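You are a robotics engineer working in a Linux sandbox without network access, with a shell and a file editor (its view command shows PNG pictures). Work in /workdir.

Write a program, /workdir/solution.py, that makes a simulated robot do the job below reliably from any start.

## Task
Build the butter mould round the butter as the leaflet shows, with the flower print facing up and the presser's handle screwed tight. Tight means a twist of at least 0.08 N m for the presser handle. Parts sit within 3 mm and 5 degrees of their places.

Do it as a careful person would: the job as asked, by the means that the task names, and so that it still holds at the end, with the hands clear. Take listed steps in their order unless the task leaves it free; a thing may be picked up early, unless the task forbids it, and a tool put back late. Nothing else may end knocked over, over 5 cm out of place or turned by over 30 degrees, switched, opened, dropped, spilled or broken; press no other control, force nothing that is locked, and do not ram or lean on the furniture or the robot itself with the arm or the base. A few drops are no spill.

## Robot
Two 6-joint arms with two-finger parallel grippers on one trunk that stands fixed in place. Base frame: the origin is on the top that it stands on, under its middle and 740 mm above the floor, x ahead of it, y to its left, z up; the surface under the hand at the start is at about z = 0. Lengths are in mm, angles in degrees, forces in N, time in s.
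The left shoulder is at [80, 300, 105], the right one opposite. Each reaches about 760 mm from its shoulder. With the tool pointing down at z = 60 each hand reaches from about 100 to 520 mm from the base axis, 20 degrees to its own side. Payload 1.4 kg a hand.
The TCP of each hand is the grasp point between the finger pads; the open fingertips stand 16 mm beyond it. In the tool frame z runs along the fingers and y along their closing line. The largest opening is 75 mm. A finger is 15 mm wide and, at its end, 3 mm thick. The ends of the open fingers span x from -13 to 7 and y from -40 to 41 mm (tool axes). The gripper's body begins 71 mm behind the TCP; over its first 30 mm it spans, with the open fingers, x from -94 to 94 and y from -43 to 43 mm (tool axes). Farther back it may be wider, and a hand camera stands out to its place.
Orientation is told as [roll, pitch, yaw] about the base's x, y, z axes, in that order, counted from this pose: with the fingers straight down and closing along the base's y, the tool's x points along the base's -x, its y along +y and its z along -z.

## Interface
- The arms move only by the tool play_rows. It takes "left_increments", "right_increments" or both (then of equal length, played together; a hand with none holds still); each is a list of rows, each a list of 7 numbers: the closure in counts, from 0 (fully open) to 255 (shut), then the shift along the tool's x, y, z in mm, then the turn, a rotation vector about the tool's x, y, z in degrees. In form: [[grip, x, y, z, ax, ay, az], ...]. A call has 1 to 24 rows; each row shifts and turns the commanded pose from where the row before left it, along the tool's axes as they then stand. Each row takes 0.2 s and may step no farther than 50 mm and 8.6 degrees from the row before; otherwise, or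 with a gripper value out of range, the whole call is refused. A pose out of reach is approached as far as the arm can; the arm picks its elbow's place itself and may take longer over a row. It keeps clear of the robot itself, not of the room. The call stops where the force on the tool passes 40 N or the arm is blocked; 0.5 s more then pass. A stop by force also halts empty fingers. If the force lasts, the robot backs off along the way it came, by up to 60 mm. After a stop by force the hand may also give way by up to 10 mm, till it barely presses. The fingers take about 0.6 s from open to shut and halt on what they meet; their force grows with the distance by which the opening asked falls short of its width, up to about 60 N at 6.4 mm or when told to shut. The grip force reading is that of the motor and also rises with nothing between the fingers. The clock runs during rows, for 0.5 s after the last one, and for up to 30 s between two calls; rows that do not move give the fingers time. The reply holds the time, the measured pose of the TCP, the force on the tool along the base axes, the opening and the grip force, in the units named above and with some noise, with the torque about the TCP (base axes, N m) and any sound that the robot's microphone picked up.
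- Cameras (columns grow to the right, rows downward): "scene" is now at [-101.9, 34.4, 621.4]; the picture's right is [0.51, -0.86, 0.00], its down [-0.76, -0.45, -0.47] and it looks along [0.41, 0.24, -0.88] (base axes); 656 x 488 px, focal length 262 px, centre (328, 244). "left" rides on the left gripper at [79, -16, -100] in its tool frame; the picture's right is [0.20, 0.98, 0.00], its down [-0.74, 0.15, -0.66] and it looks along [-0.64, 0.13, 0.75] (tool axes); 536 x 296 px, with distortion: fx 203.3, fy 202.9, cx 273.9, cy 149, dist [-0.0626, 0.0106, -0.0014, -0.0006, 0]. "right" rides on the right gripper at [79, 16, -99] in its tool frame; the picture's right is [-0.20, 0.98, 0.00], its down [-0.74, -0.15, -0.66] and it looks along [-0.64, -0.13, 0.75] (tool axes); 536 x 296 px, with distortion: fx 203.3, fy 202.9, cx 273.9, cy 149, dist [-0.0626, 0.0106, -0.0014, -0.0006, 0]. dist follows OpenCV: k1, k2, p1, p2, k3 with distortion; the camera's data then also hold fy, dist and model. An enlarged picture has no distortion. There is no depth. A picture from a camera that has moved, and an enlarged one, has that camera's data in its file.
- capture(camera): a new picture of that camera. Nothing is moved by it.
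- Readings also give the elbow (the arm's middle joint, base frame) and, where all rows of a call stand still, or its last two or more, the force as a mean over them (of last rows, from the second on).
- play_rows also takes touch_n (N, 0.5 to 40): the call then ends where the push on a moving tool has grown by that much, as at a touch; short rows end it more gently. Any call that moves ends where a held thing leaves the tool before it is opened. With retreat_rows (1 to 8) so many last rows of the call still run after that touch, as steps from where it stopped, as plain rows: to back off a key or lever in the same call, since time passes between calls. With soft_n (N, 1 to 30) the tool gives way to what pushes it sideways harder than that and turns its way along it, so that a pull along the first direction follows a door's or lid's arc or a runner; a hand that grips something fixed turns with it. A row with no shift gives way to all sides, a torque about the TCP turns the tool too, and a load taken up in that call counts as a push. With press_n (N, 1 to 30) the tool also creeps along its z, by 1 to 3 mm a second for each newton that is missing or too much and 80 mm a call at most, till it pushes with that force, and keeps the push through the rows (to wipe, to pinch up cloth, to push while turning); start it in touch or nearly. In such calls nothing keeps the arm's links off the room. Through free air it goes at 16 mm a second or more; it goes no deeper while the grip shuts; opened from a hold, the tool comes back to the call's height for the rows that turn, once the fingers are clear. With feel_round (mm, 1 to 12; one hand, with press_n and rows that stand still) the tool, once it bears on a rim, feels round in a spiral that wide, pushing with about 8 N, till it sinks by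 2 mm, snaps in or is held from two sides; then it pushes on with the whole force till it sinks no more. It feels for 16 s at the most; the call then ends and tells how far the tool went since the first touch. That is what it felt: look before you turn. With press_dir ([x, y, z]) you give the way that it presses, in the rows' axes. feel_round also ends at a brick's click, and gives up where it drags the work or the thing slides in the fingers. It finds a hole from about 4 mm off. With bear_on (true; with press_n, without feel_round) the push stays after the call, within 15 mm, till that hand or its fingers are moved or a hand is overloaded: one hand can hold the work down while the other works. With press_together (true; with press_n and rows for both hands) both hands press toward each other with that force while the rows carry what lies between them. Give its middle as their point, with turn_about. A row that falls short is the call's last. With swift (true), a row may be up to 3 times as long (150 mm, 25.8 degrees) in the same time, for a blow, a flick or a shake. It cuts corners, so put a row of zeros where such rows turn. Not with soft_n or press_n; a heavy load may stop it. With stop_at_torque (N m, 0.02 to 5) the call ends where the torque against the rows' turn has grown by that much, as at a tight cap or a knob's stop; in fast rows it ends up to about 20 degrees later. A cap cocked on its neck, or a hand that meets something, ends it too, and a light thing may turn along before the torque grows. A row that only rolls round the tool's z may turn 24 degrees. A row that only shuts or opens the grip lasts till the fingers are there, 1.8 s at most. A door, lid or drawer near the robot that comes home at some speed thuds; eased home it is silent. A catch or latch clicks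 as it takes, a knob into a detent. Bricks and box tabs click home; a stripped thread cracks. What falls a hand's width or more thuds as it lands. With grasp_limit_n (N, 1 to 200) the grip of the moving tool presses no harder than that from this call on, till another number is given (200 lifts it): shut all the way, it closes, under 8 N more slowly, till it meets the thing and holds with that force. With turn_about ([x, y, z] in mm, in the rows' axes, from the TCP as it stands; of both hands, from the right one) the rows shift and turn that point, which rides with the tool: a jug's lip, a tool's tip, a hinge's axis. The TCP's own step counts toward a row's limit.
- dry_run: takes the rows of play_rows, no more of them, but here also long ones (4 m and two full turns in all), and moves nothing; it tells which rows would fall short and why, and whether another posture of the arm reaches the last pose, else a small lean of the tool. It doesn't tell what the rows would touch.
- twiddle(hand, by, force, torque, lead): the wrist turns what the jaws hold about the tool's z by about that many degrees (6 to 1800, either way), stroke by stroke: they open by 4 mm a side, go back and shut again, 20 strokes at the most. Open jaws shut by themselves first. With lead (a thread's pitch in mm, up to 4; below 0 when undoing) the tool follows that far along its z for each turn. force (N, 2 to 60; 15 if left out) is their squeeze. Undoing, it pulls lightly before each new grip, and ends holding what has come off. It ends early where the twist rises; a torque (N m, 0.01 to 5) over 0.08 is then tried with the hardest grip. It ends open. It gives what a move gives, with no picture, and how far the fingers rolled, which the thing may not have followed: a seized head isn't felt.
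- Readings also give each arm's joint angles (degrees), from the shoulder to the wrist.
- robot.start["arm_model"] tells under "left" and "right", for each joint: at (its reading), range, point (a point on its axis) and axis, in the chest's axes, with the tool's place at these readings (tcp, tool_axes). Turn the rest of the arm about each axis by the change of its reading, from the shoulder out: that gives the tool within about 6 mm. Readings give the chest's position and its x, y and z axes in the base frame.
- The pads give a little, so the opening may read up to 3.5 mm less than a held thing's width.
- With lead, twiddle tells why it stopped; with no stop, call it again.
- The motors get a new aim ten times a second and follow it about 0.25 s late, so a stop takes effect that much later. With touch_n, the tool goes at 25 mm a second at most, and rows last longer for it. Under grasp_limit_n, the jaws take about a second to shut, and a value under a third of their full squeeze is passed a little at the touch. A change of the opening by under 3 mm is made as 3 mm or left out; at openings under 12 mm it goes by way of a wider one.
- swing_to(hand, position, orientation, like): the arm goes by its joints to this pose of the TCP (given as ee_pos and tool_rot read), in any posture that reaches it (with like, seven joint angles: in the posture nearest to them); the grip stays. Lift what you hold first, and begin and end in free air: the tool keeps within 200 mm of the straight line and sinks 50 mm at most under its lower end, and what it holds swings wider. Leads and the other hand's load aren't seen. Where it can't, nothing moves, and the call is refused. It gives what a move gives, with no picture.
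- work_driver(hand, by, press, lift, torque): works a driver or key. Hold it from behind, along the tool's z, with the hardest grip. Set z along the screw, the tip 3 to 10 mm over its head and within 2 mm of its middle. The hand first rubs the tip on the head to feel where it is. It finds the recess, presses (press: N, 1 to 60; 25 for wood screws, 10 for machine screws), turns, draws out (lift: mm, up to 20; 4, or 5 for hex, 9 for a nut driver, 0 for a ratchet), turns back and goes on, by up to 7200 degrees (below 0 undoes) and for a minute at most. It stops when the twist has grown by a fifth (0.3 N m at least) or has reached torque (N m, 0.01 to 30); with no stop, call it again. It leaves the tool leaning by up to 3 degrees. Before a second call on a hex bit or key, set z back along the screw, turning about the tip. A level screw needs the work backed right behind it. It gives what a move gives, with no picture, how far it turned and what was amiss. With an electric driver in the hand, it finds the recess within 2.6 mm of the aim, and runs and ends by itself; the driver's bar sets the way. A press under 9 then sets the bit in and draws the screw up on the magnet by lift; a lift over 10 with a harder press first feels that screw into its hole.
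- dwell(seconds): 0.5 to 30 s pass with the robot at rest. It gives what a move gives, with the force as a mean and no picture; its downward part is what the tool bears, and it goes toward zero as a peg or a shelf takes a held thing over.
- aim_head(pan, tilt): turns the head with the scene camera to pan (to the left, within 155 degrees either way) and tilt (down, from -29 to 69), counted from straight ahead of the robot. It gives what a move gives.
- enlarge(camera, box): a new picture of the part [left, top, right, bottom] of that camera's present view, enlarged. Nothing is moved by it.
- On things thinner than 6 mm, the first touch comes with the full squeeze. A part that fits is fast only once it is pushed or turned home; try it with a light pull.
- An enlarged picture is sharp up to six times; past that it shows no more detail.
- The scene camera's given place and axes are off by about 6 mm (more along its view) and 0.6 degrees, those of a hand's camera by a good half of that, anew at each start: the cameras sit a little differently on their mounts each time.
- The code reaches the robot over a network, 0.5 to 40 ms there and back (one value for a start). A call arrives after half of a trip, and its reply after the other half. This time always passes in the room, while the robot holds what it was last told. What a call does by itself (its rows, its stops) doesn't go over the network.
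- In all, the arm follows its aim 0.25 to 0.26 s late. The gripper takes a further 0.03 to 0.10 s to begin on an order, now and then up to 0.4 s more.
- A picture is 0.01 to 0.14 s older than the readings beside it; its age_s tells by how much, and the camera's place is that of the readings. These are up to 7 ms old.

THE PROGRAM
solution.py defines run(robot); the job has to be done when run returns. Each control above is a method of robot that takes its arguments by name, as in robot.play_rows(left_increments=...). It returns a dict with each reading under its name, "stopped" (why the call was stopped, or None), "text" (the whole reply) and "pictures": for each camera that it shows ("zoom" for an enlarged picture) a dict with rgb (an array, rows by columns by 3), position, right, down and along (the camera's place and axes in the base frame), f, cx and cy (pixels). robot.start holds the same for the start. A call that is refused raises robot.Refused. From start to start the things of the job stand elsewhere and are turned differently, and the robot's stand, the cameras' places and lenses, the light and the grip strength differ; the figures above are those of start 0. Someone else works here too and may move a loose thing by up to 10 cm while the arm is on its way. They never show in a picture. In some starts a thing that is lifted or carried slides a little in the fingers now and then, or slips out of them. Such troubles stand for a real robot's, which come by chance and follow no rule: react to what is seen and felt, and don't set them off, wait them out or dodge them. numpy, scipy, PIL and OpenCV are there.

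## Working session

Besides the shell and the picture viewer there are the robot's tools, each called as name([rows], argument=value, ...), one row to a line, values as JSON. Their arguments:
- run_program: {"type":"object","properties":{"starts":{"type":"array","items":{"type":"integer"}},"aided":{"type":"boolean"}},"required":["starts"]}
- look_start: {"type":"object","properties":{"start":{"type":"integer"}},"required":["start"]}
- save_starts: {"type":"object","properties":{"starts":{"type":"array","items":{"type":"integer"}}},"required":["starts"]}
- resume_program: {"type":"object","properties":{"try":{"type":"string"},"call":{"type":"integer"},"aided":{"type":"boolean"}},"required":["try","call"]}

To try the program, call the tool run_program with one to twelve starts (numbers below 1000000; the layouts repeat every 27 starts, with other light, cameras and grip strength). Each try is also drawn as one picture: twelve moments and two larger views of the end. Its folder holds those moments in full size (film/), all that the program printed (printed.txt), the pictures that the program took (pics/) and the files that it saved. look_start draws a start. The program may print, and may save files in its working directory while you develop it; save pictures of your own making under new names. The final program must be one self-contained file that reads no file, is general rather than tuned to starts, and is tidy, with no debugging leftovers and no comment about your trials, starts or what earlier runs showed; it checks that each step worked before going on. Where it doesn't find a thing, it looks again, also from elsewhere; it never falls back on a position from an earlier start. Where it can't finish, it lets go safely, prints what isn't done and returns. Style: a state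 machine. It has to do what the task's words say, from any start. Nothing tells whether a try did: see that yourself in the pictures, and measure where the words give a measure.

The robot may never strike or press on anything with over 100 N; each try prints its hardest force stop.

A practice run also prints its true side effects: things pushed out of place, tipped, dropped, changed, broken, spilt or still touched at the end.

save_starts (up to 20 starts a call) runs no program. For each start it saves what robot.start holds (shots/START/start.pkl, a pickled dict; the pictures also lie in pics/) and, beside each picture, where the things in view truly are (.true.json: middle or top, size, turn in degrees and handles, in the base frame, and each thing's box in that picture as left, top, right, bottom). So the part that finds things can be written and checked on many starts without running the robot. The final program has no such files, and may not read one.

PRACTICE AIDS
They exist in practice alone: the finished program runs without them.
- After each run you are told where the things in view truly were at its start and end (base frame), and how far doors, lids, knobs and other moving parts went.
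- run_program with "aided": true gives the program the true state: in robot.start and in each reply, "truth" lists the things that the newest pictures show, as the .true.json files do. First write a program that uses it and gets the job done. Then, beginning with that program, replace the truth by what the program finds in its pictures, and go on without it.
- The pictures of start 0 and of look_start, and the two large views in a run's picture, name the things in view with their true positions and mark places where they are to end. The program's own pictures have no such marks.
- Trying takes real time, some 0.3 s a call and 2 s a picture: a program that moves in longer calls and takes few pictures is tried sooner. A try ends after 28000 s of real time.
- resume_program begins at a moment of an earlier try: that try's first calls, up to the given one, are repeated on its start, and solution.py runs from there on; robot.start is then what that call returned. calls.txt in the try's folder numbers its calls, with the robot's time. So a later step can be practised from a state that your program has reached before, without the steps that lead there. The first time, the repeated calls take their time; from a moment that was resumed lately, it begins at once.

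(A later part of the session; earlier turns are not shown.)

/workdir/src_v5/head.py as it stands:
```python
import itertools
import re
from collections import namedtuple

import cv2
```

```bash
cd /workdir && cat src/head.py src/kin.py src/shape.py src/vision.py
```

```text
import itertools
from collections import namedtuple
from contextlib import suppress

import cv2
import numpy as np
from scipy.spatial.transform import Rotation

UP = np.array([0.0, 0.0, 1.0])


def pose(rot=None, pos=(0, 0, 0)):
    T = np.eye(4)
    if rot is not None:
        T[:3, :3] = rot
    T[:3, 3] = pos
    return T


def shift(x=0.0, y=0.0, z=0.0):
    return pose(None, (x, y, z))


def turn(axis, degrees):
    c, s = np.cos(np.radians(degrees)), np.sin(np.radians(degrees))
    i, j = {"x": (1, 2), "y": (2, 0), "z": (0, 1)}[axis]
    T = np.zeros(np.shape(degrees) + (4, 4)) + np.eye(4)
    T[..., i, i], T[..., i, j], T[..., j, i], T[..., j, j] = c, -s, s, c
    return T


def flat(x, y, yaw, z=0.0):
    return shift(x, y, z) @ turn("z", yaw)


def inv(T):
    return pose(T[:3, :3].T, -T[:3, :3].T @ T[:3, 3])


def apply(T, points):
    points = np.asarray(points, float)
    if T.ndim == 2:
        return points @ T[:3, :3].T + T[:3, 3]
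    return points @ np.swapaxes(T[..., :3, :3], -1, -2) + T[..., None, :3, 3]


def rotvec(T):
    return np.degrees(Rotation.from_matrix(T[:3, :3]).as_rotvec())


def twist(v):
    return pose(Rotation.from_rotvec(np.radians(v[3:6])).as_matrix(), v[:3])


def untwist(T):
    return np.r_[T[:3, 3], rotvec(T)]


def yaw_of(T):
    return np.degrees(np.arctan2(T[1, 0], T[0, 0]))


def wrap(angle, period=360.0):
    return (angle + period / 2) % period - period / 2


def blend(A, B, t):
    return A @ twist(untwist(inv(A) @ B) * t)


DOWN = turn("y", 180)
MOUNT = {"left": np.array([60.0, 300.0, 105.0]), "right": np.array([60.0, -300.0, 105.0])}
MAST = turn("y", -15)
SHOULDER, UPPER, FORE, BEND, LINK = 20.0, 264.0, 252.24, 13.76, 74.0
CRANK = np.array([44.0, 0.0, 166.3])
LOW = np.array([-140.0, -88.0, 22.0, -88.0, -80.0, -118.0])
HIGH = np.array([140.0, 118.0, 165.0, 88.0, 80.0, 118.0])


def frames(side, q):
    """Frames of upper arm, forearm, wrist link and tool, for one or many sets of joint angles."""
    q = np.moveaxis(np.asarray(q, float), -1, 0)
    upper = pose(None, MOUNT[side]) @ turn("z", q[0]) @ shift(SHOULDER) @ turn("y", q[1])
    fore = upper @ shift(z=UPPER) @ turn("y", q[2] - BEND)
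    link = fore @ shift(z=FORE) @ turn("y", q[3] + BEND)
    tool = link @ shift(z=LINK) @ turn("x", -q[4]) @ turn("z", q[5]) @ shift(*CRANK)
    return upper, fore, link, tool


def forward(side, q):
    return frames(side, q)[-1]


def inverse(side, T):
    """Joint angles for one or many tool poses; beyond the arm's length the elbow comes out past its stop."""
    R = T[..., :3, :3]
    w = T[..., :3, 3] - R @ CRANK - MOUNT[side]
    heading = np.arctan2(w[..., 1], w[..., 0])
    R = turn("z", -np.degrees(heading))[..., :3, :3] @ R
    swing = np.arcsin(np.clip(R[..., 1, 2], -1, 1))
    pitch = np.arctan2(R[..., 0, 2], R[..., 2, 2]) % (2 * np.pi)
    r = np.hypot(w[..., 0], w[..., 1]) - SHOULDER - LINK * np.sin(pitch)
    z = w[..., 2] - LINK * np.cos(pitch)
    c = np.clip((r * r + z * z - UPPER ** 2 - FORE ** 2) / (2 * UPPER * FORE), -1, 1)
    elbow = np.arccos(c)
    lift = np.arctan2(r, z) - np.arctan2(FORE * np.sin(elbow), UPPER + FORE * c)
    normal = R[..., 0, :] * np.cos(pitch)[..., None] - R[..., 2, :] * np.sin(pitch)[..., None]
    roll = np.arctan2(-normal[..., 1], normal[..., 0])
    q = np.degrees(np.stack([heading, lift, elbow, pitch - lift - elbow, swing, roll], -1))
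    return q + [0, 0, BEND, -BEND, 0, 0]


def leeway(q, daring=0.0):
    """Degrees to the nearest end of a joint's useful range, or to where the hand may fold back on to the upper arm."""
    fold = 166 + daring - 11 * np.cos(np.radians(q[..., 5])) - 0.35 * q[..., 3] - q[..., 2]
    return np.minimum(np.minimum(q - LOW, HIGH - q).min(-1), fold)


def tool_pose(reply, side):
    rot = Rotation.from_euler("xyz", reply[side + "_tool_rot"], degrees=True).as_matrix()
    return pose(rot @ DOWN[:3, :3], reply[side + "_ee_pos"])


# ---------------------------------------------------------------- shapes

COLOURS = {"table": (78, 80, 92), "hand": (62, 64, 76), "base": (182, 125, 88), "pale": (222, 180, 132),
           "dark": (120, 76, 58), "butter": (232, 220, 125), "brass": (150, 112, 30), "white": (220, 220, 228),
           "hollow": (72, 48, 34)}
COLOUR_AXES = np.array([[0.33, 0.45, 0.22], [0.6, 0.0, -0.6], [-0.45, 0.9, -0.45]], np.float32)


def tint_of(rgb):
    """Brightness, and two measures of hue that a shadow hardly changes."""
    tint = np.asarray(rgb, np.float32) @ COLOUR_AXES.T
    tint[..., 1:] *= 170 / (tint[..., :1] + 30)
    return tint


TINT = {name: tint_of(rgb) for name, rgb in COLOURS.items()}


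def box_planes(b):
    """Six planes (normal, offset) of the box x0, x1, y0, y1, z0, z1."""
    normals = np.repeat(np.eye(3), 2, axis=0) * np.tile([-1, 1], 3)[:, None]
    return np.c_[normals, np.asarray(b, float) * np.tile([-1, 1], 3)]


def prism_planes(bottom, top):
    """Six planes of a convex solid between two quadrilaterals."""
    bottom, top = np.array(bottom, float), np.array(top, float)
    corners = np.r_[bottom, top]
    faces = [bottom, top] + [corners[[i, (i + 1) % 4, (i + 1) % 4 + 4, i + 4]] for i in range(4)]
    planes = []
    for face in faces:
        n = np.cross(face[2] - face[0], face[3] - face[1])
        n *= np.sign(n @ (face.mean(0) - corners.mean(0))) / np.linalg.norm(n)
        planes.append([*n, (face @ n).mean()])
    return np.array(planes)


class Shape:
    """Convex solids that hide what lies behind them, and the edges that a camera may see."""

    def __init__(self):
        self.planes, self.tints = np.zeros((0, 6, 4)), np.zeros((0, 3))
        self.edges = np.zeros((0, 4, 3))
        self.creased, self.contrast = np.zeros(0, bool), np.zeros((0, 3))
        self.hollows = np.zeros((0, 6, 4))

    def solid(self, planes, colour):
        self.planes = np.r_[self.planes, [planes]]
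        self.tints = np.r_[self.tints, [TINT[colour]]]
        return self

    def lines(self, edges, creased=True, contrast=(0, 0, 0)):
        """Each edge is its two ends and the normals of the two faces that meet in it."""
        edges = np.array(edges, float).reshape(-1, 4, 3)
        self.edges = np.r_[self.edges, edges]
        self.creased = np.r_[self.creased, np.broadcast_to(creased, len(edges))]
        self.contrast = np.r_[self.contrast, np.broadcast_to(contrast, (len(edges), 3))]
        return self

    def block(self, colour, box, cuts=(), hollows=(), bevel=0.2):
        """A box less some other boxes; the hollows among those lie in shadow."""
        cuts = [*cuts, *hollows]
        grid = [np.unique(np.clip([b[2 * a + k] for b in [box, *cuts] for k in (0, 1)], box[2 * a], box[2 * a + 1]))
                for a in range(3)]
        mid = np.stack(np.meshgrid(*[(g[1:] + g[:-1]) / 2 for g in grid], indexing="ij"), -1)
        full = np.ones(mid.shape[:3], bool)
        for c in cuts:
            full &= ~((mid > c[0::2]) & (mid < c[1::2])).all(-1)
        left = full.copy()
        while left.any():
            lo = np.argwhere(left)[0]
            hi = lo + 1
            for a in range(3):
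                while hi[a] < full.shape[a] and full[tuple(map(slice, lo, hi + np.eye(3, dtype=int)[a]))].all():
                    hi[a] += 1
            left[tuple(map(slice, lo, hi))] = False
            self.solid(box_planes([grid[a][k] for a in range(3) for k in (lo[a], hi[a])]), colour)
        padded = np.pad(full, 1)
        for a in range(3):
            b, c = (a + 1) % 3, (a + 2) % 3
            cells = padded.transpose(a, b, c)
            for j, k in np.ndindex(len(grid[b]), len(grid[c])):
                round_edge = cells[:, j:j + 2, k:k + 2].reshape(-1, 4)
                kind = np.where(round_edge.sum(1) == 1, round_edge.argmax(1), -1)
                changes = np.flatnonzero(np.diff(kind))
                for i0, i1 in zip(changes, changes[1:]):
                    if kind[i1] >= 0:
                        edge = np.zeros((4, 3))
                        edge[2, b], edge[3, c] = 1 - 2 * (kind[i1] // 2), 1 - 2 * (kind[i1] % 2)
                        edge[:2, a], edge[:2, b], edge[:2, c] = grid[a][[i0, i1]], grid[b][j], grid[c][k]
                        edge[:2] -= bevel * (edge[2] + edge[3])
                        self.lines(edge)
        for h in hollows:
            self.hollows = np.r_[self.hollows, [box_planes(np.array(h) + np.tile([-0.1, 0.1], 3))]]
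        return self

    def rounded(self, colour, box, radius):
        """A box whose edges are rounded off, so that only its outline is sharp."""
        core = Shape().block(colour, np.array(box) + np.tile([radius, -radius], 3), bevel=0)
        for a, b, n1, n2 in core.edges:
            arc = [np.cos(t) * n1 + np.sin(t) * n2 for t in np.linspace(0, np.pi / 2, 9)]
            self.lines([[a + radius * arc[k], b + radius * arc[k], arc[k - 1], arc[k + 1]] for k in (1, 3, 5, 7)], False)
        return self.solid(box_planes(np.array(box) + np.tile([0.3, -0.3], 3) * radius), colour)

    def lathe(self, colour, profile, at=(0, 0), facets=24):
        """A body turned about z, from (radius, height) points that run upward."""
        profile = np.array(profile, float)
        step = np.diff(profile, axis=0)
        slope = np.c_[step[:, 1], -step[:, 0]] / np.linalg.norm(step, axis=1)[:, None]
        slope = np.r_[[[0, -1]], slope, [[0, 1]]]

        def spun(v, k, origin=(0, 0)):
            a = 2 * np.pi * k / facets
            return [origin[0] + v[0] * np.cos(a), origin[1] + v[0] * np.sin(a), v[1]]

        rings = [[spun(p, k, at), spun(p, k + 1, at), spun(slope[i], k + 0.5), spun(slope[i + 1], k + 0.5)]
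                 for i, p in enumerate(profile) for k in range(facets) if slope[i, 1] < slope[i + 1, 1]]
        ribs = [[spun(profile[i], k, at), spun(profile[i + 1], k, at), spun(slope[i + 1], k - 0.5),
                 spun(slope[i + 1], k + 0.5)] for i in range(len(step)) for k in range(facets)]
        self.lines(rings + ribs, False)
        for (r0, z0), (r1, z1) in zip(profile, profile[1:]):
            for phase in (0, 1, 2):
                ends = [[spun((1.03 * r, z), facets * (k + phase / 3) / 4, at) for k in range(4)]
                        for r, z in ((r0, z0), (r1, z1))]
                self.solid(prism_planes(*ends), colour)
        return self

    def prism(self, colour, bottom, top, outlined=True):
        """A convex solid between two quadrilaterals, of which only the flanks' outline is looked for."""
        planes = prism_planes(bottom, top)
        if outlined:
            self.lines([[bottom[i], top[i], planes[2 + i, :3], planes[2 + (i - 1) % 4, :3]] for i in range(4)], False)
        return self.solid(planes, colour)

    def marking(self, outline, z, inside, outside):
        """A patch of another colour on an upward face; its outline runs anticlockwise."""
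        points = np.c_[outline, np.full(len(outline), z)]
        return self.lines([[a, b, UP, UP] for a, b in zip(points, np.roll(points, -1, 0))],
                          True, TINT[inside] - TINT[outside])

    def moved(self, T):
        out = Shape()
        out.__dict__.update(self.__dict__)
        for name in ("planes", "hollows"):
            normals = getattr(self, name)[..., :3] @ T[:3, :3].T
            setattr(out, name, np.concatenate([normals, (getattr(self, name)[..., 3] + normals @ T[:3, 3])[..., None]], -1))
        out.edges = self.edges @ T[:3, :3].T
        out.edges[:, :2] += T[:3, 3]
        return out

    @staticmethod
    def joined(shapes):
        out = Shape()
        for name, empty in list(out.__dict__.items()):
            setattr(out, name, np.concatenate([empty] + [getattr(s, name) for s in shapes]))
        return out

    def cast(self, origin, rays):
        """For each ray: how many of its lengths to the first solid, and the colour to expect there."""
        if not len(self.planes):
            return np.full(len(rays), np.inf), np.tile(TINT["table"], (len(rays), 1))
        normals = self.planes[..., :3]
        rate = (rays @ normals.reshape(-1, 3).T).reshape(len(rays), -1, 6)
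        rate[rate == 0] = 1e-12
        t = (self.planes[..., 3] - normals @ origin) / rate
        enter = np.where(rate < 0, t, -np.inf).max(2)
        leave = np.where(rate > 0, t, np.inf).min(2)
        enter[(enter > leave) | (enter < 0)] = np.inf
        first, reach = enter.argmin(1), enter.min(1)
        tint = np.where(np.isfinite(reach)[:, None], self.tints[first], TINT["table"])
        spots = origin + rays * np.minimum(reach, 1e3)[:, None]
        for h in self.hollows:
            tint[(spots @ h[:, :3].T < h[:, 3]).all(1)] = TINT["hollow"]
        return reach, tint


def circle(x, y, radius, corners=16):
    a = np.arange(corners) * 2 * np.pi / corners
    return np.c_[x + radius * np.cos(a), y + radius * np.sin(a)]


# ---------------------------------------------------------------- fitting shapes to pictures

class View:
    """An undistorted picture and the pose of its camera."""

    def __init__(self, picture, T=None):
        rgb = np.ascontiguousarray(picture["rgb"])
        self.f, self.centre = picture["f"], np.array([picture["cx"], picture["cy"]]) - 0.5
        self.size = np.array(rgb.shape[1::-1])
        if picture.get("dist") is not None:
            lens = np.array([[self.f, 0, self.centre[0]], [0, picture["fy"], self.centre[1]], [0, 0, 1]])
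            ideal = lens.copy()
            ideal[1, 1] = self.f
            rgb = cv2.undistort(rgb, lens, np.array(picture["dist"], float), None, ideal)
        self.rgb = rgb
        self.T = camera_pose(picture) if T is None else T
        self.colour = tint_of(rgb)
        self.slopes = {}

    def project(self, points):
        p = apply(inv(self.T), points)
        return self.centre + self.f * p[..., :2] / np.maximum(p[..., 2:], 1.0)

    def rays(self, pixels):
        return np.c_[(pixels - self.centre) / self.f, np.ones(len(pixels))] @ self.T[:3, :3].T

    def covers(self, pixels, border=3):
        return ((pixels > border) & (pixels < self.size - 1 - border)).all(-1)

    def gradient(self, blur, pixels, normals):
        """The change of colour across the picture along the normals, scaled to a step's height."""
        if blur not in self.slopes:
            soft = cv2.GaussianBlur(self.colour, (0, 0), blur) * np.float32(2.5 * np.hypot(blur, 1.0) / 8)
            self.slopes[blur] = cv2.Sobel(soft, -1, 1, 0), cv2.Sobel(soft, -1, 0, 1)
        gx, gy = (lookup(g, pixels) for g in self.slopes[blur])
        return gx * normals[:, None, :1].astype(np.float32) + gy * normals[:, None, 1:].astype(np.float32)


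def camera_pose(picture):
    axes = np.c_[picture["right"], picture["down"], picture["along"]]
    return pose(Rotation.from_matrix(axes).as_matrix(), picture["position"])


def lookup(image, pixels):
    pixels = pixels.astype(np.float32)
    return cv2.remap(image, pixels[..., 0], pixels[..., 1], cv2.INTER_LINEAR, borderMode=cv2.BORDER_CONSTANT)


def adjoint(T):
    """Carries a small motion (mm, degrees) from the axes of T into the axes that T is given in."""
    R, p = T[:3, :3], T[:3, 3]
    return np.block([[R, np.radians(np.cross(p, R.T).T)], [np.zeros((3, 3)), R]])


def spread(sigmas, T=np.eye(4)):
    """The covariance of independent errors that act along and about the axes of T."""
    A = adjoint(T) * np.asarray(sigmas, float)
    return A @ A.T


class Samples:
    """Points on the edges of a shape that a view shows, with the step in colour to expect across each."""

    def __init__(self, shape, T, view, others, spacing):
        self.view = view
        placed = shape.moved(T)
        eye = view.T[:3, 3]
        a, b, n1, n2 = placed.edges.transpose(1, 0, 2)
        front1, front2 = ((eye - a) * n1).sum(1) > 0, ((eye - a) * n2).sum(1) > 0
        shown = (front1 != front2) | (placed.creased & front1)
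        length = np.linalg.norm(b - a, axis=1)
        depth = np.maximum(np.linalg.norm((a + b) / 2 - eye, axis=1), 40.0)
        count = np.where(shown, np.ceil(length * view.f / depth / spacing), 0).astype(int)
        edge = np.repeat(np.arange(len(a)), count)
        along = (np.arange(len(edge)) - np.repeat(np.cumsum(count) - count, count) + 0.5) / count[edge]
        way = (b - a)[edge] / length[edge, None]
        points = a[edge] + way * (along * length[edge])[:, None]
        pixels = view.project(points)
        tangent = (view.project(points + 0.1 * way) - pixels) * 10
        stretch = np.linalg.norm(tangent, axis=1) + 1e-9
        normals = np.c_[tangent[:, 1], -tangent[:, 0]] / stretch[:, None]
        weight = np.minimum(stretch * length[edge] / count[edge] / spacing, 1.5)
        keep = view.covers(pixels) & ((points - eye) @ view.T[:3, 2] > 20)
        edge, points, pixels, normals, weight = (v[keep] for v in (edge, points, pixels, normals, weight))
        keep = np.zeros(len(edge), bool)
        step = np.zeros((len(edge), 3))
        if len(edge):
            scene = Shape.joined([placed, others])
            distance = (points - eye) @ view.T[:3, 2]
            clear = (n1 + n2)[edge] * 0.35
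            keep = scene.cast(eye, points + clear - eye)[0] > 0.995
            (reach1, tint1), (reach2, tint2) = (scene.cast(eye, view.rays(pixels + s * normals)) for s in (2.0, -2.0))
            for s in (3.5, -3.5):
                keep &= others.cast(eye, view.rays(pixels + s * normals))[0] > distance - 3
            step = np.where(placed.contrast[edge].any(1)[:, None], placed.contrast[edge], tint1 - tint2)
            weight = weight * np.where(np.linalg.norm(step, axis=1) > 15, 1.0, 0.5)
        self.edge, self.pixels, self.normals, self.weight = (v[keep] for v in (edge, pixels, normals, weight))
        self.points = apply(inv(T), points[keep])
        height = np.linalg.norm(step[keep], axis=1)
        self.unsigned = np.interp(height, [15, 30, 60], [1, 0.7, 0]).astype(np.float32)
        self.scale = view.f / np.linalg.norm(points[keep] - eye, axis=1)
        self.step = (step[keep] / np.maximum(height, 1)[:, None]).astype(np.float32)

    def response(self, pixels, blur):
        """How much each place looks like the sample's edge, in steps of colour."""
        g = self.view.gradient(blur, pixels, self.normals)
        size = np.sqrt((g * g).sum(2))
        agree = (g * self.step[:, None]).sum(2)
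        return np.clip(1.5 * agree, self.unsigned[:, None] * size, size)

    def motion(self, T):
        """Pixels per mm and per degree that the samples move with the shape."""
        here = self.view.project(apply(T, self.points))
        return np.stack([(self.view.project(apply(T @ twist(d), self.points)) - here) * 100 for d in np.eye(6) / 100], -1)

    def offsets(self, T, reach):
        """The distance along each normal to the edge in the picture, and how far to trust it."""
        way = np.arange(-reach - 1, reach + 1.01, 0.5)
        here = self.view.project(apply(T, self.points))
        line = here[:, None] + self.normals[:, None] * way[None, :, None]
        side = (self.normals[:, ::-1] * [1.3, -1.3])[:, None]
        profile = sum(self.response(line + k * side, 0.8) for k in (-1, 0, 1)) / 3
        mid, before, after = profile[:, 1:-1], profile[:, :-2], profile[:, 2:]
        merit = (mid >= before) * (mid > after) * mid / (mid + 25) * np.exp(-0.5 * (way[1:-1] / (0.7 * reach)) ** 2)
        rows, best = np.arange(len(here)), merit.argmax(1)
        m, b, a = mid[rows, best], before[rows, best], after[rows, best]
        offset = way[best + 1] + 0.25 * (a - b) / np.maximum(2 * m - a - b, 1e-6)
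        trust = np.where(merit[rows, best] > 0, m * m / (m * m + 15.0 ** 2), 0)
        return np.where(trust > 0, offset, 0), trust


Fit = namedtuple("Fit", "T cov support amount weakest")


def refine(shape, T, prior, cov, view, others, reaches):
    """Draw the shape's edges onto those in the picture, held by what was known before; a whole edge may be a little off."""
    known = np.linalg.inv(cov + 1e-8 * np.eye(6))
    for reach in reaches:
        s = Samples(shape, T, view, others, 7.0)
        if not len(s.edge):
            return Fit(T, cov, 0.0, 0.0, 0.0)
        J = (s.motion(T) * s.normals[:, :, None]).sum(1)
        noise = (0.7 + 0.2 * reach) ** 2 + np.bincount(s.edge, s.weight)[s.edge] * (0.15 * s.scale) ** 2
        reach = np.hypot(reach, 0.6 * s.scale.mean())
        for _ in range(2):
            offset, trust = s.offsets(T, reach)
            away, move = untwist(inv(prior) @ T), np.zeros(6)
            for scale in np.array([0.6, 0.4, 0.3, 0.25]) * reach:
                w = s.weight * trust / (1 + ((offset - J @ move) / scale) ** 2) ** 2 / noise
                info = known + J.T @ (w[:, None] * J)
                move = np.linalg.solve(info, J.T @ (w * offset) - known @ away)
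            T = T @ twist(move)
    met = s.weight * trust * np.exp(-0.5 * ((offset - J @ move) / np.hypot(1.2, 0.3 * s.scale)) ** 2)
    borne, due = (J[:, :3].T @ (w[:, None] * J[:, :3]) + 3 * np.mean(J[:, :3] ** 2) * np.eye(3) for w in (met, s.weight))
    weakest = np.linalg.eigvals(np.linalg.solve(due, borne)).real.min()
    return Fit(T, np.linalg.inv(info), met.sum() / s.weight.sum(), s.weight.sum(), weakest)


def guesses(shape, T, cov, view, others, most):
    """The likeliest poses on a grid along the three ways in which the picture is least sure."""
    s = Samples(shape, T, view, others, 7.0)
    if len(s.edge) > 160:
        s = Samples(shape, T, view, others, 7.0 * len(s.edge) / 160)
    if len(s.edge) < 8:
        return [T]
    root = np.linalg.cholesky(cov + 1e-8 * np.eye(6))
    motion = s.motion(T) @ root
    _, size, ways = np.linalg.svd(motion.reshape(-1, 6) / np.sqrt(len(s.edge)), full_matrices=False)
    blur = float(np.clip(np.round((125 * size[:3].prod() / 6000) ** (1 / 3) / 1.5), 1.5, 6))
    axes = [np.linspace(-2.8, 2.8, 2 * min(int(2.8 * v / (1.5 * blur)) + 1, 20) + 1) for v in size[:3]]
    grid = np.stack(np.meshgrid(*axes, indexing="ij"), -1).reshape(-1, 3)
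    grid = grid[np.linalg.norm(grid, axis=1) < 3.2]
    moves = grid @ ways[:3]
    r = s.response(s.pixels[:, None] + (motion @ moves.T).transpose(0, 2, 1), blur)
    score = s.weight @ (r / (r + 30)) / s.weight.sum() - 0.004 * (grid ** 2).sum(1)
    found, top = [], score.max()
    while len(found) < most and score.max() > 0.8 * top - 0.01:
        best = score.argmax()
        found.append(T @ twist(root @ moves[best]))
        score[np.linalg.norm((grid - grid[best]) * size[:3], axis=1) < 4 * blur] = -1
    return found


def fit(shape, T, cov, view, others, tries):
    """The pose of a shape that is near T, with covariance cov in its own axes."""
    doubt = np.sqrt(np.trace(cov[:3, :3]) + np.trace(cov[3:, 3:]) / 3) * view.f / max(np.linalg.norm((T - view.T)[:3, 3]), 80)
    if tries and doubt > 3:
        rough = [refine(shape, start, T, cov, view, others, (9, 5, 3)) for start in guesses(shape, T, cov, view, others, tries)]
        start = max(rough, key=lambda f: f.support * np.sqrt(f.amount)).T
    else:
        start = refine(shape, T, T, cov, view, others, (np.clip(2.5 * doubt, 4, 10),)).T
    return refine(shape, start, T, cov, view, others, (4, 2.5))
```

```bash
cd /workdir && cat src/find.py src/parts.py src/arm.py src/world.py
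```

```text
# ---------------------------------------------------------------- spotting things by their colour

def grid(xs, ys, zs):
    return np.stack(np.meshgrid(xs, ys, zs, indexing="ij"), -1).reshape(-1, 3).astype(float)


def colour_maps(view):
    """How much each pixel looks like each material, judged against the colour of the table."""
    logs = np.log(cv2.GaussianBlur(view.rgb.astype(np.float32), (0, 0), 0.7) + 8)
    pixels = view.project(grid(np.arange(50, 560, 10), np.arange(-600, 600, 10), [0]))
    seen = lookup(logs, pixels[view.covers(pixels)][None])[0] if view.covers(pixels).sum() > 50 else logs[::8, ::8].reshape(-1, 3)
    plain = seen.mean(1) + 2 * (seen[:, 0] - seen[:, 2])
    logs -= np.median(seen[plain <= np.percentile(plain, 70)], 0)
    bright, red = logs.mean(2), logs[..., 0] - logs[..., 2]
    green = logs[..., 1] - (logs[..., 0] + logs[..., 2]) / 2

    def over(value, limit, width):
        return np.clip(0.5 + (value - limit) / width, 0, 1)

    warm, light = over(red, 0.25, 0.2), over(bright, 0.5, 0.3)
    yellow = warm * over(green, 0.12, 0.06) * over(bright, 0.3, 0.3)
    return {"table": (1 - warm) * (1 - light), "wood": warm * (1 - yellow), "yellow": yellow,
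            "pale": warm * over(bright, 0.4, 0.3), "dark": warm * (1 - light),
            "white": (1 - warm) * light, "light": over(bright, 0.35, 0.3), "clay": warm * (1 - over(green, 0.0, 0.08))}


Outline = namedtuple("Outline", "colour inside foot top normals yaws step")


def boxy(colour, x, y, z, step, inside=None):
    """Points within a box of these half widths and height, and points just clear of its lower and upper rim."""
    u, v = np.linspace(-0.85, 0.85, 6), np.linspace(-0.7, 0.7, 3)
    normals = np.array([(0, s, 0) for s in (-1, 1) for _ in u] + [(s, 0, 0) for s in (-1, 1) for _ in v], float)
    rim = np.r_[grid(u * x, [-y], [0]), grid(u * x, [y], [0]), grid([-x, x], v * y, [0])] + normals * (4 + step / 2)
    if inside is None:
        inside = grid(u * x, v * y, [0.1 * z, 0.9 * z])
    return Outline(colour, inside, rim, rim + z * UP, normals, np.arange(0, 180, min(np.degrees(step / x), 15)), step)


def potty(colour, foot, top, z):
    ring = np.c_[circle(0, 0, 1), np.zeros(16)]
    inside = np.r_[ring * 0.9 * foot, ring * 0.9 * top + z * UP, ring * 0.45 * (foot + top) + z / 2 * UP]
    return Outline(colour, inside, ring * (foot + 15), ring * (top + 15) + z * UP, ring, [0], 10)


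def sheet():
    face = grid(np.linspace(-195, 195, 9), [0], [8, 20, 120, 240])
    face[:, 1] = 96 - 0.51 * face[:, 2]
    rim = np.r_[grid(np.linspace(-195, 195, 9), [110], [0]), grid([-228, 228], [94, 85], [8])]
    return Outline("white", face, rim, rim, 0 * rim, np.arange(45, 136, 3), 12)


def outline(kind, rest):
    """What to look for where a thing rests this way."""
    if kind in OUTLINES and (rest[2, 2] > 0.9) != (kind == "handle"):
        return OUTLINES[kind]
    x, y, z = np.ptp(apply(rest, corners(kind)), axis=0)
    return boxy("dark" if kind in ("yoke", "handle") else "yellow" if kind == "butter" else "wood", x / 2, y / 2, z, 6)


OUTLINES = {
    "leaflet": sheet(), "crock": potty("clay", 80, 100, 193), "bowl": potty("light", 80, 150, 85),
    "base": boxy("wood", 130, 70, 25, 12), "rack": boxy("wood", 97, 58, 80, 12),
    "butter": boxy("yellow", 52, 23.5, 48, 7), "saucer": boxy("white", 75, 45, 10, 9),
    "plate": boxy("pale", 54, 25, 12, 7), "presser": boxy("pale", 54, 25, 15, 7),
    "yoke": boxy("dark", 51, 7, 42, 5, np.r_[grid(np.linspace(-45, 45, 8), [0], [27, 38]), grid([-45, 45], [0], [6, 16])]),
    "handle": boxy("dark", 24, 16, 32, 5, grid([-18, -6, 6, 18], [-9, 0, 9], [17])),
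}


def spot(kind, o, view, hidden, most, possible):
    """The likeliest places of an outline on the table, with scores; pixels that known things cover count for little."""
    maps = view.maps
    own, free = maps[o.colour] * (1 - hidden), np.maximum(maps["table"], 0.8 * hidden)
    if kind == "crock":
        free = 1 - own
    own = np.maximum(own, 0.35 * hidden)
    places = grid(np.arange(-110, 780, o.step), np.arange(-900, 900, o.step), [0])
    places = places[possible(places)]
    pixels = view.project(places + o.inside[:, 2].mean() * UP)
    places = places[view.covers(pixels) & (cv2.blur(own, (7, 7))[tuple(np.clip(pixels, 0, view.size - 1).astype(int).T[::-1])] > 0.4)]
    if not len(places):
        return []

    def scores(places, yaw):
        R = turn("z", yaw)[:3, :3]
        facing = (view.T[:3, 3] - places) @ (o.normals @ R.T).T > (o.foot * o.normals).sum(1)
        rim = places[:, None] + np.where(facing[..., None], o.foot @ R.T, o.top @ R.T)
        within = lookup(own, view.project(places[:, None] + o.inside @ R.T)).mean(1)
        return within * within * lookup(free, view.project(rim)).mean(1)

    table = np.array([np.concatenate([scores(part, yaw) for part in np.array_split(places, len(places) // 8000 + 1)])
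                      for yaw in o.yaws])
    found = []
    while len(found) < most and table.max() > 0.12:
        k, i = np.unravel_index(table.argmax(), table.shape)
        found.append((float(table[k, i]), flat(*places[i, :2], o.yaws[k])))
        table[:, np.linalg.norm(places - places[i], axis=1) < max(3 * o.step, 25)] = 0
    return found


def table_top(view, hidden):
    """A mask of the table's top with all that stands within its outline."""
    bare = cv2.morphologyEx(np.uint8(view.maps["table"] - hidden > 0.9), cv2.MORPH_OPEN, np.ones((7, 7), np.uint8))
    _, labels, stats, _ = cv2.connectedComponentsWithStats(bare)
    areas = np.r_[0, stats[1:, cv2.CC_STAT_AREA]]
    hull = cv2.convexHull(np.argwhere(areas[labels] >= 0.1 * areas.max())[:, ::-1].astype(np.int32))
    return cv2.fillConvexPoly(np.zeros(bare.shape, np.float32), hull, 1.0)


def cover(view, corners, grow=1):
    """A mask of the pixels within the hulls of these sets of points."""
    mask = np.zeros(view.rgb.shape[:2], np.float32)
    for points in corners:
        if (apply(inv(view.T), points)[:, 2] > 5).all():
            hull = cv2.convexHull(np.clip(view.project(points), -3000, 3000).round().astype(np.int32))
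            cv2.fillConvexPoly(mask, hull, 1.0)
    return cv2.dilate(mask, np.ones((2 * grow + 1,) * 2, np.uint8))


# ---------------------------------------------------------------- the things of the job

def make_base():
    shape = Shape().block("base", (-130, 130, -70, 70, 0, 25), bevel=0.1,
                          hollows=[(-100.5, 100.5, y - 6.5, y + 6.5, 17, 25) for y in (-32, 32)])
    for x in (-42, 42):
        shape.lathe("brass", [(3.45, 25), (3.45, 30), (1.9, 32)], (x, 0), 12)
    return shape


def make_plate():
    shape = Shape().block("pale", (-54, 54, -25, 25, 0, 12))
    for x in (-42, 42):
        shape.marking(circle(x, 0, 4.3), 12, "hollow", "pale")
    return shape


def make_hand(opening):
    shape = Shape()
    for s in (-1, 1):
        tip, knuckle, root = ([[x0, s * (opening / 2 + y0), z], [x1, s * (opening / 2 + y0), z],
                               [x1, s * (opening / 2 + y1), z], [x0, s * (opening / 2 + y1), z]]
                              for z, x0, x1, y0, y1 in FINGER)
        shape.prism("hand", tip, knuckle).prism("hand", knuckle, root)
        shape.lines([[tip[1], tip[2], UP, [1, 0, 0]]], False)
    return shape.solid(box_planes((-94, 6, -28 - opening / 2, 28 + opening / 2, -85, -55)), "hand")


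FINGER = [(16, -6, 6.5, 0, 2.75), (-9.8, -25.3, 6.5, 0, 7.3), (-56, -73.6, 7.2, 4.9, 26)]
HANDLE_PROFILE = [(14, 0), (14, 16), (18, 30), (18, 40), (13, 48), (6, 51)]
SHAPES = {
    "base": make_base(),
    "plate": make_plate(),
    "butter": Shape().rounded("butter", (-52, 52, -23.5, 23.5, 0, 48), 4),
    "side": Shape().block("pale", (-100, 100, -6, 6, 0, 76), cuts=[(x - 7.5, x + 7.5, -6, 6, 68, 76) for x in (-83, 83)],
                          hollows=[(x - 6.2, x + 6.2, -6, -2.2, 0, 76) for x in (-61.3, 61.3)]),
    "end": Shape().block("pale", (-29, 29, -5.7, 5.7, 0, 68)),
    "yoke": Shape().block("dark", (-51, 51, -7, 7, 0, 42), cuts=[(-39, 39, -7, 7, 0, 22)]),
    "presser": Shape().block("pale", (-54, 54, -25, 25, 0, 15)).lathe("brass", [(6, 15), (6, 26.5), (4.5, 29)]),
    "handle": Shape().lathe("dark", HANDLE_PROFILE, facets=32),
    "rack": Shape().block("dark", (-90, 90, -66, 66, 0, 22), cuts=[(-90, 90, y - 7, y + 7, 8, 22) for y in (-46, 0, 46)]),
    "saucer": Shape().block("white", (-75, 75, -45, 45, 0, 12), cuts=[(-70, 70, -40, 40, 4, 12)], bevel=0.5),
    "crock": Shape().lathe("dark", [(80, 0), (110, 110), (100, 193)]),
    "bowl": Shape().lathe("white", [(80, 0), (150, 85)]),
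    "leaflet": Shape().solid(prism_planes(*([[-210, y, z], [210, y, z], [210, -96, z], [-210, -96, z]]
                                            for y, z in ((96, 0), (-39, 265)))), "white"),
}
# Half length, half width, height and the radius by which the outline is rounded out.
BULK = {"base": (130, 70, 25, 0), "plate": (54, 25, 12, 0), "butter": (52, 23.5, 48, 0), "side": (100, 6, 76, 0),
        "end": (29, 5.7, 68, 0), "yoke": (51, 7, 42, 0), "presser": (54, 25, 15, 0), "handle": (0, 0, 51, 18),
        "rack": (90, 66, 22, 0), "saucer": (75, 45, 12, 0), "crock": (0, 0, 200, 120), "bowl": (0, 0, 85, 154),
        "leaflet": (215, 100, 265, 0)}
IN_RACK = {"side 1": flat(0, 46, 0, 8), "side 2": flat(0, 0, 0, 8), "end 1": flat(-47, -46, 0, 8), "end 2": flat(47, -46, 0, 8)}
PLACES = {"plate": shift(z=25), "butter": shift(z=37), "side A": flat(0, 32, 0, 17), "side B": flat(0, -32, 180, 17),
          "end A": flat(61.3, 0, 90, 25), "end B": flat(-61.3, 0, 90, 25), "yoke A": flat(83, 0, 90, 63),
          "yoke B": flat(-83, 0, 90, 63), "presser": shift(z=85), "handle": shift(z=100)}
SPINS = {"side": [0], "handle": range(0, 360, 15)}
LYING = shift(z=17) @ turn("y", 82) @ shift(z=-25.5)
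USUAL_REST = {"base": shift(z=3), "butter": shift(z=2), "handle": LYING}


def nearest_place(kind, T):
    """The place in the mould, either way round, that is nearest to this pose."""
    places = [P @ turn("z", spin) for goal, P in PLACES.items() if goal.startswith(kind) for spin in SPINS.get(kind, [0, 180])]
    return min(places, key=lambda P: np.linalg.norm(untwist(inv(P) @ T)))


def corners(kind):
    """Points whose hull is the thing."""
    if kind in ("crock", "bowl", "handle"):
        return SHAPES[kind].edges[:, 0]
    if kind == "leaflet":
        return np.r_[grid([-210, 210], [96], [0]), grid([-210, 210], [-39], [265])]
    x, y, z, _ = BULK[kind]
    return grid([-x, x], [-y, y], [0, z])


def levelled(kind, T):
    """The pose T brought over the origin, with the thing's longer way along x."""
    points = apply(T, corners(kind))[:, :2]
    middle = points.mean(0)
    x, y = np.linalg.svd(points - middle, full_matrices=False)[2][0]
    return inv(flat(*middle, np.degrees(np.arctan2(y, x)))) @ T


def centre(kind):
    return shift(z=BULK[kind][2] / 2)


def toppled(kind):
    """The ways in which a part can rest on the table other than upright."""
    turns = {"side": [("x", 90), ("x", -90)], "end": [("x", 90)], "yoke": [("x", 90), ("y", 90)], "handle": []}.get(kind, [("y", 90)])
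    poses = [turn(*t) @ inv(centre(kind)) for t in turns]
    return [shift(z=-apply(T, corners(kind))[:, 2].min()) @ T for T in poses] or [LYING]


# ---------------------------------------------------------------- driving an arm

class Setback(Exception):
    """A step has not worked."""


class Arm:
    """One arm: what it is told, where it reads, and how far its soft joints trail their aim."""

    def __init__(self, robot, side):
        self.robot, self.side, self.reply = robot, side, robot.start
        self.q = inverse(side, tool_pose(robot.start, side))
        self.aim, self.way, self.grip, self.adrift = self.q.copy(), np.zeros(6), 0, False
        self.lag = np.c_[np.zeros(6), DRAG]
        self.lag_cov = np.array([np.diag([d, 0.4 * d]) ** 2 for d in DRAG])

    def reading(self, name):
        return self.reply[f"{self.side}_{name}"]

    def rows(self, aims, longest=np.inf, widest=np.inf):
        poses, rows = forward(self.side, np.r_[[self.aim], aims]), []
        for A, B in zip(poses, poses[1:]):
            step = untwist(inv(A) @ B)
            parts = int(max(np.linalg.norm(step[:3]) / longest, np.linalg.norm(step[3:]) / widest)) + 1
            stops = [blend(A, B, k / parts) for k in range(parts + 1)]
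            rows += [[self.grip, *untwist(inv(a) @ b).tolist()] for a, b in zip(stops, stops[1:])]
        return rows

    def play(self, aims, slipping=False, **options):
        """A row to each set of joint angles; where the fingers are expected to slip, that is no setback."""
        aims = np.minimum(aims, HIGH - 0.1)
        rows = self.rows(aims, 49, 8.5)
        for first in range(0, len(rows), 24):
            self.reply = self.robot.play_rows(**{self.side + "_increments": rows[first:first + 24]}, **options)
            self.q = inverse(self.side, tool_pose(self.reply, self.side))
            if self.reply["stopped"]:
                self.aim, self.way = self.q, np.zeros(6)
                if slipping and "left the tool" in self.reply["stopped"]:
                    return
                raise Setback(f"the {self.side} arm stopped: {self.reply['stopped']}")
            if "out of reach" in self.reply["text"]:
                self.aim, self.way, self.adrift = self.q + self.lag[:, 0], np.zeros(6), True
                if np.linalg.norm((forward(self.side, self.aim) - forward(self.side, aims[-1]))[:3, 3]) < 5:
                    return
                raise Setback(f"the {self.side} arm fell short")
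        self.aim = aims[-1]

    def take_aim(self):
        """After a row has fallen short, tell the arm anew where to be, so that the next rows start from a known pose."""
        T = forward(self.side, self.aim) @ inv(DOWN)
        with suppress(self.robot.Refused):
            self.reply = self.robot.swing_to(hand=self.side, position=T[:3, 3].tolist(), like=list(self.reading("joint angles")),
                                             orientation=Rotation.from_matrix(T[:3, :3]).as_euler("xyz", degrees=True).tolist())
            self.q, self.adrift = inverse(self.side, tool_pose(self.reply, self.side)), False

    def leading(self, path):
        """Aims that lie ahead of the path by each joint's sag and friction."""
        aims, anchor = [], self.q.copy()
        for q in path:
            moves = np.abs(q - anchor) > 0.15 * DRAG
            self.way = np.where(moves, np.sign(q - anchor), self.way)
            anchor = np.where(moves, q, anchor)
            aims.append(q + self.lag[:, 0] + self.way * self.lag[:, 1])
        return aims

    def follow(self, path, speed=1.0, free=True):
        """Ease along joint angles; a move through free air also teaches the joints' lag."""
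        path = np.r_[[self.q], path]
        poses = forward(self.side, path)
        steps = np.array([untwist(inv(A) @ B) for A, B in zip(poses, poses[1:])])
        cost = np.maximum(np.linalg.norm(steps[:, :3], axis=1) / 40, np.linalg.norm(steps[:, 3:], axis=1) / 7) / speed
        along = np.r_[0, np.cumsum(cost + 1e-9)]
        count = np.arange(int(along[-1] + 2.2))
        pace = np.cumsum(np.minimum(np.minimum(count + 1, count[::-1] + 0.6) / 2.5, 1.0))
        rows = np.stack([np.interp(pace / pace[-1] * along[-1], along, joint) for joint in path.T], 1)
        before = self.q
        self.play(self.leading(rows))
        if free:
            self.learn(before)

    def learn(self, before):
        travel = min(np.linalg.norm(self.q - before) / 40, 1.5)
        for j in range(6):
            self.lag_cov[j] += np.diag([0.6, 0.2]) ** 2 * DRAG[j] ** 2 * (travel ** 2 + 0.02)
            h = np.array([1.0, self.way[j]])
            short = self.aim[j] - self.q[j] - h @ self.lag[j]
            if abs(self.q[j] - before[j]) > 0.15 * DRAG[j] or short * self.way[j] > 0:
                gain = self.lag_cov[j] @ h / (h @ self.lag_cov[j] @ h + (0.15 * DRAG[j]) ** 2)
                self.lag[j] += gain * short
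                self.lag_cov[j] -= np.outer(gain, h @ self.lag_cov[j])
        self.lag[:, 1] = np.clip(self.lag[:, 1], 0.2 * DRAG, 2.5 * DRAG)

    def swing(self, stops, speed=1.0):
        """Through sets of joint angles, straight in the joints."""
        stops = [self.q, *stops]
        self.follow(np.concatenate([between(a, b, 3.0)[1:] for a, b in zip(stops, stops[1:])]), speed)
        if self.adrift:
            self.take_aim()

    def relax(self):
        """Stop pressing: aim at where the arm is."""
        self.way = np.zeros(6)
        self.play([self.q + self.lag[:, 0]])

    def open(self, opening, rows=1, force=200):
        self.grip = int(np.clip(round(255 * (1 - opening / 75)), 0, 255))
        self.play([self.aim] * rows, True, grasp_limit_n=force)

    def shut(self, force):
        self.open(0, 3, force)


def folded(q):
    return np.r_[q[0], -10, 90, 35, 0, q[5]]


def between(a, b, step):
    return np.linspace(a, b, int(np.abs(np.subtract(b, a)).max() / step) + 2)


DRAG = np.array([0.3, 0.7, 0.7, 0.5, 0.5, 0.5])


# ---------------------------------------------------------------- what is known of arms, cameras and things

Sighting = namedtuple("Sighting", "support weakest amount move surprise H before after")
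UNSHARP = spread([0.12, 0.12, 0.12, 0.08, 0.08, 0.08])
SLACK = np.array([1.2, 1.2, 1.2, 0.3, 0.3, 0.3])


def kind_of(name):
    return name.split()[0]


class World:
    """A tree of poses, each in its parent's axes, that one Kalman filter estimates together."""

    def __init__(self, arms, start):
        self.arms, self.value, self.parent, self.slot = arms, {}, {}, {}
        self.cov = np.zeros((0, 0))
        self.seen_at = {side: arm.q for side, arm in arms.items()}
        self.put("head", np.eye(4), spread(np.zeros(6)))
        self.put("scene camera", np.eye(4), spread([4, 4, 8, 0.45, 0.45, 0.45]), "head")
        for side in arms:
            self.add_arm(side, inv(tool_pose(start, side)) @ camera_pose(start["pictures"][side]))

    def add_arm(self, side, lens):
        """Joints read off by some degrees, in such a way that the tool's position reads about true where it starts."""
        self.put(side + " stand", np.eye(4), spread([4, 4, 4, 0.2, 0.2, 0.1], pose(None, MOUNT[side])))
        self.put(side + " joints", np.zeros(6), spread([1, 1, 1, 4, 2, 3.5]), side + " stand")
        self.put(side, np.eye(4), spread(SLACK), side + " joints")
        self.put(side + " camera", lens, spread([2, 2, 2, 0.3, 0.3, 0.3]), side)
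        q, mix = self.arms[side].q, np.eye(len(self.cov))
        mix[self.slot[side + " stand"], self.slot[side + " joints"]][:3] = (forward(side, q) - forward(side, q + np.eye(6)))[:, :3, 3].T
        self.cov = mix @ self.cov @ mix.T

    def put(self, name, value, cov, parent=None):
        if name not in self.slot:
            self.slot[name] = slice(len(self.cov), len(self.cov) + 6)
            self.cov = np.pad(self.cov, (0, 6))
        at = self.slot[name]
        self.cov[at], self.cov[:, at] = 0, 0
        self.cov[at, at], self.value[name], self.parent[name] = cov, value, parent

    def loosen(self, name, cov):
        self.cov[self.slot[name], self.slot[name]] += cov

    def saved(self):
        return self.value.copy(), self.parent.copy(), self.cov.copy(), self.seen_at.copy()

    def restore(self, saved):
        self.value, self.parent, cov, self.seen_at = (part.copy() for part in saved)
        self.cov = np.pad(cov, (0, len(self.cov) - len(cov)))

    def forget(self, name):
        for child in self.children(name):
            self.forget(child)
        self.value.pop(name, None)

    def children(self, name):
        return [n for n in self.value if self.parent[n] == name]

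    def things(self):
        return [n for n in self.value if kind_of(n) in BULK]

    def drift(self, side):
        """The part of an arm's error that its joint offsets miss changes as the arm moves."""
        travel = np.linalg.norm(self.arms[side].q - self.seen_at[side])
        if travel > 0.15:
            kept, at = np.exp(-travel / 90 - 0.02), self.slot[side]
            self.value[side] = twist(untwist(self.value[side]) * kept)
            self.cov[at] *= kept
            self.cov[:, at] *= kept
            self.loosen(side, spread(SLACK) * (1 - kept ** 2))
            self.seen_at[side] = self.arms[side].q

    def local(self, name):
        if name.endswith("joints"):
            return forward(kind_of(name), self.arms[kind_of(name)].q + self.value[name])
        if name in self.arms:
            self.drift(name)
        return self.value[name]

    def pose(self, name):
        return np.eye(4) if name is None else self.pose(self.parent[name]) @ self.local(name)

    def leverage(self, name):
        """How a small change of each estimate moves this frame, in its own axes."""
        if name is None:
            return np.zeros((6, len(self.cov)))
        back, own = inv(self.local(name)), np.eye(6)
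        if name.endswith("joints"):
            side = kind_of(name)
            own = np.array([untwist(back @ T) * 100 for T in forward(side, self.arms[side].q + self.value[name] + own / 100)]).T
        H = adjoint(back) @ self.leverage(self.parent[name])
        H[:, self.slot[name]] += own
        return H

    def joints_for(self, side, T):
        """The joint readings at which the tool truly has this pose, or these."""
        return inverse(side, inv(self.value[side + " stand"]) @ T @ inv(self.local(side))) - self.value[side + " joints"]

    def tool_at(self, side, q):
        return self.value[side + " stand"] @ forward(side, q + self.value[side + " joints"]) @ self.local(side)

    def shape(self, name):
        return make_hand(self.arms[name].reading("opening")) if name in self.arms else SHAPES[kind_of(name)]

    def limbs(self):
        """Boxes round the mast and the arms, down to the hands' motors and cameras."""
        boxes = [(MAST, (-22, 22, -22, 22, 0, 550))]
        for side, arm in self.arms.items():
            upper, fore, link, tool = (self.value[side + " stand"] @ T for T in frames(side, arm.q + self.value[side + " joints"]))
            bracket = tool @ turn("z", -11.4 * np.sign(MOUNT[side][1]))
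            boxes += [(shift(*MOUNT[side]) @ turn("z", arm.q[0]), (-42, 60, -42, 42, -105, 38)), (upper, (-34, 34, -34, 34, 0, UPPER)),
                      (upper, (-45, 50, -50, 50, UPPER - 70, UPPER + 45)), (fore, (-75, 40, -45, 45, 0, FORE + 35)),
                      (link, (-100, 45, -45, 45, -30, LINK + 35)), (tool, (-80, -8, -36, 36, -200, -85)),
                      (bracket, (-8, 80, -9, 9, -120, -98)), (bracket, (70, 104, -16, 16, -126, -90))]
        return boxes

    def limb_corners(self):
        return [apply(T, grid(*np.reshape(box, (3, 2)))) for T, box in self.limbs()]

    def surroundings(self, view, leaving):
        """All that may hide a thing in this view or lie behind it."""
        names = [n for n in [*self.things(), *self.arms] if n not in leaving]
        shapes = [self.shape(n).moved(self.pose(n)) for n in names]
        if view.camera == "scene camera":
            shapes += [Shape().solid(box_planes(box), "hand").moved(T) for T, box in self.limbs()]
        return Shape.joined(shapes)

    def sight(self, view, name, tries=3, along=()):
        """Fit a thing, and others along with it as one piece, to a picture, without believing it yet."""
        view.T, T = self.pose(view.camera), self.pose(name)
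        H = self.leverage(name) - adjoint(inv(T) @ view.T) @ self.leverage(view.camera)
        before = H @ self.cov @ H.T + UNSHARP
        shape = Shape.joined([self.shape(name), *(self.shape(n).moved(inv(T) @ self.pose(n)) for n in along)])
        found = fit(shape, T, before, view, self.surroundings(view, [name, *along]), tries)
        move = untwist(inv(T) @ found.T)
        return Sighting(found.support, found.weakest, found.amount, move, move @ np.linalg.solve(before, move), H, before, found.cov)

    def believe(self, s):
        gain = np.linalg.solve(s.before, s.H @ self.cov).T
        self.cov -= gain @ (s.before - s.after) @ gain.T
        self.cov = (self.cov + self.cov.T) / 2
        change = gain @ s.move
        for name, value in self.value.items():
            step = change[self.slot[name]]
            self.value[name] = value + step if name.endswith("joints") else value @ twist(step)
```

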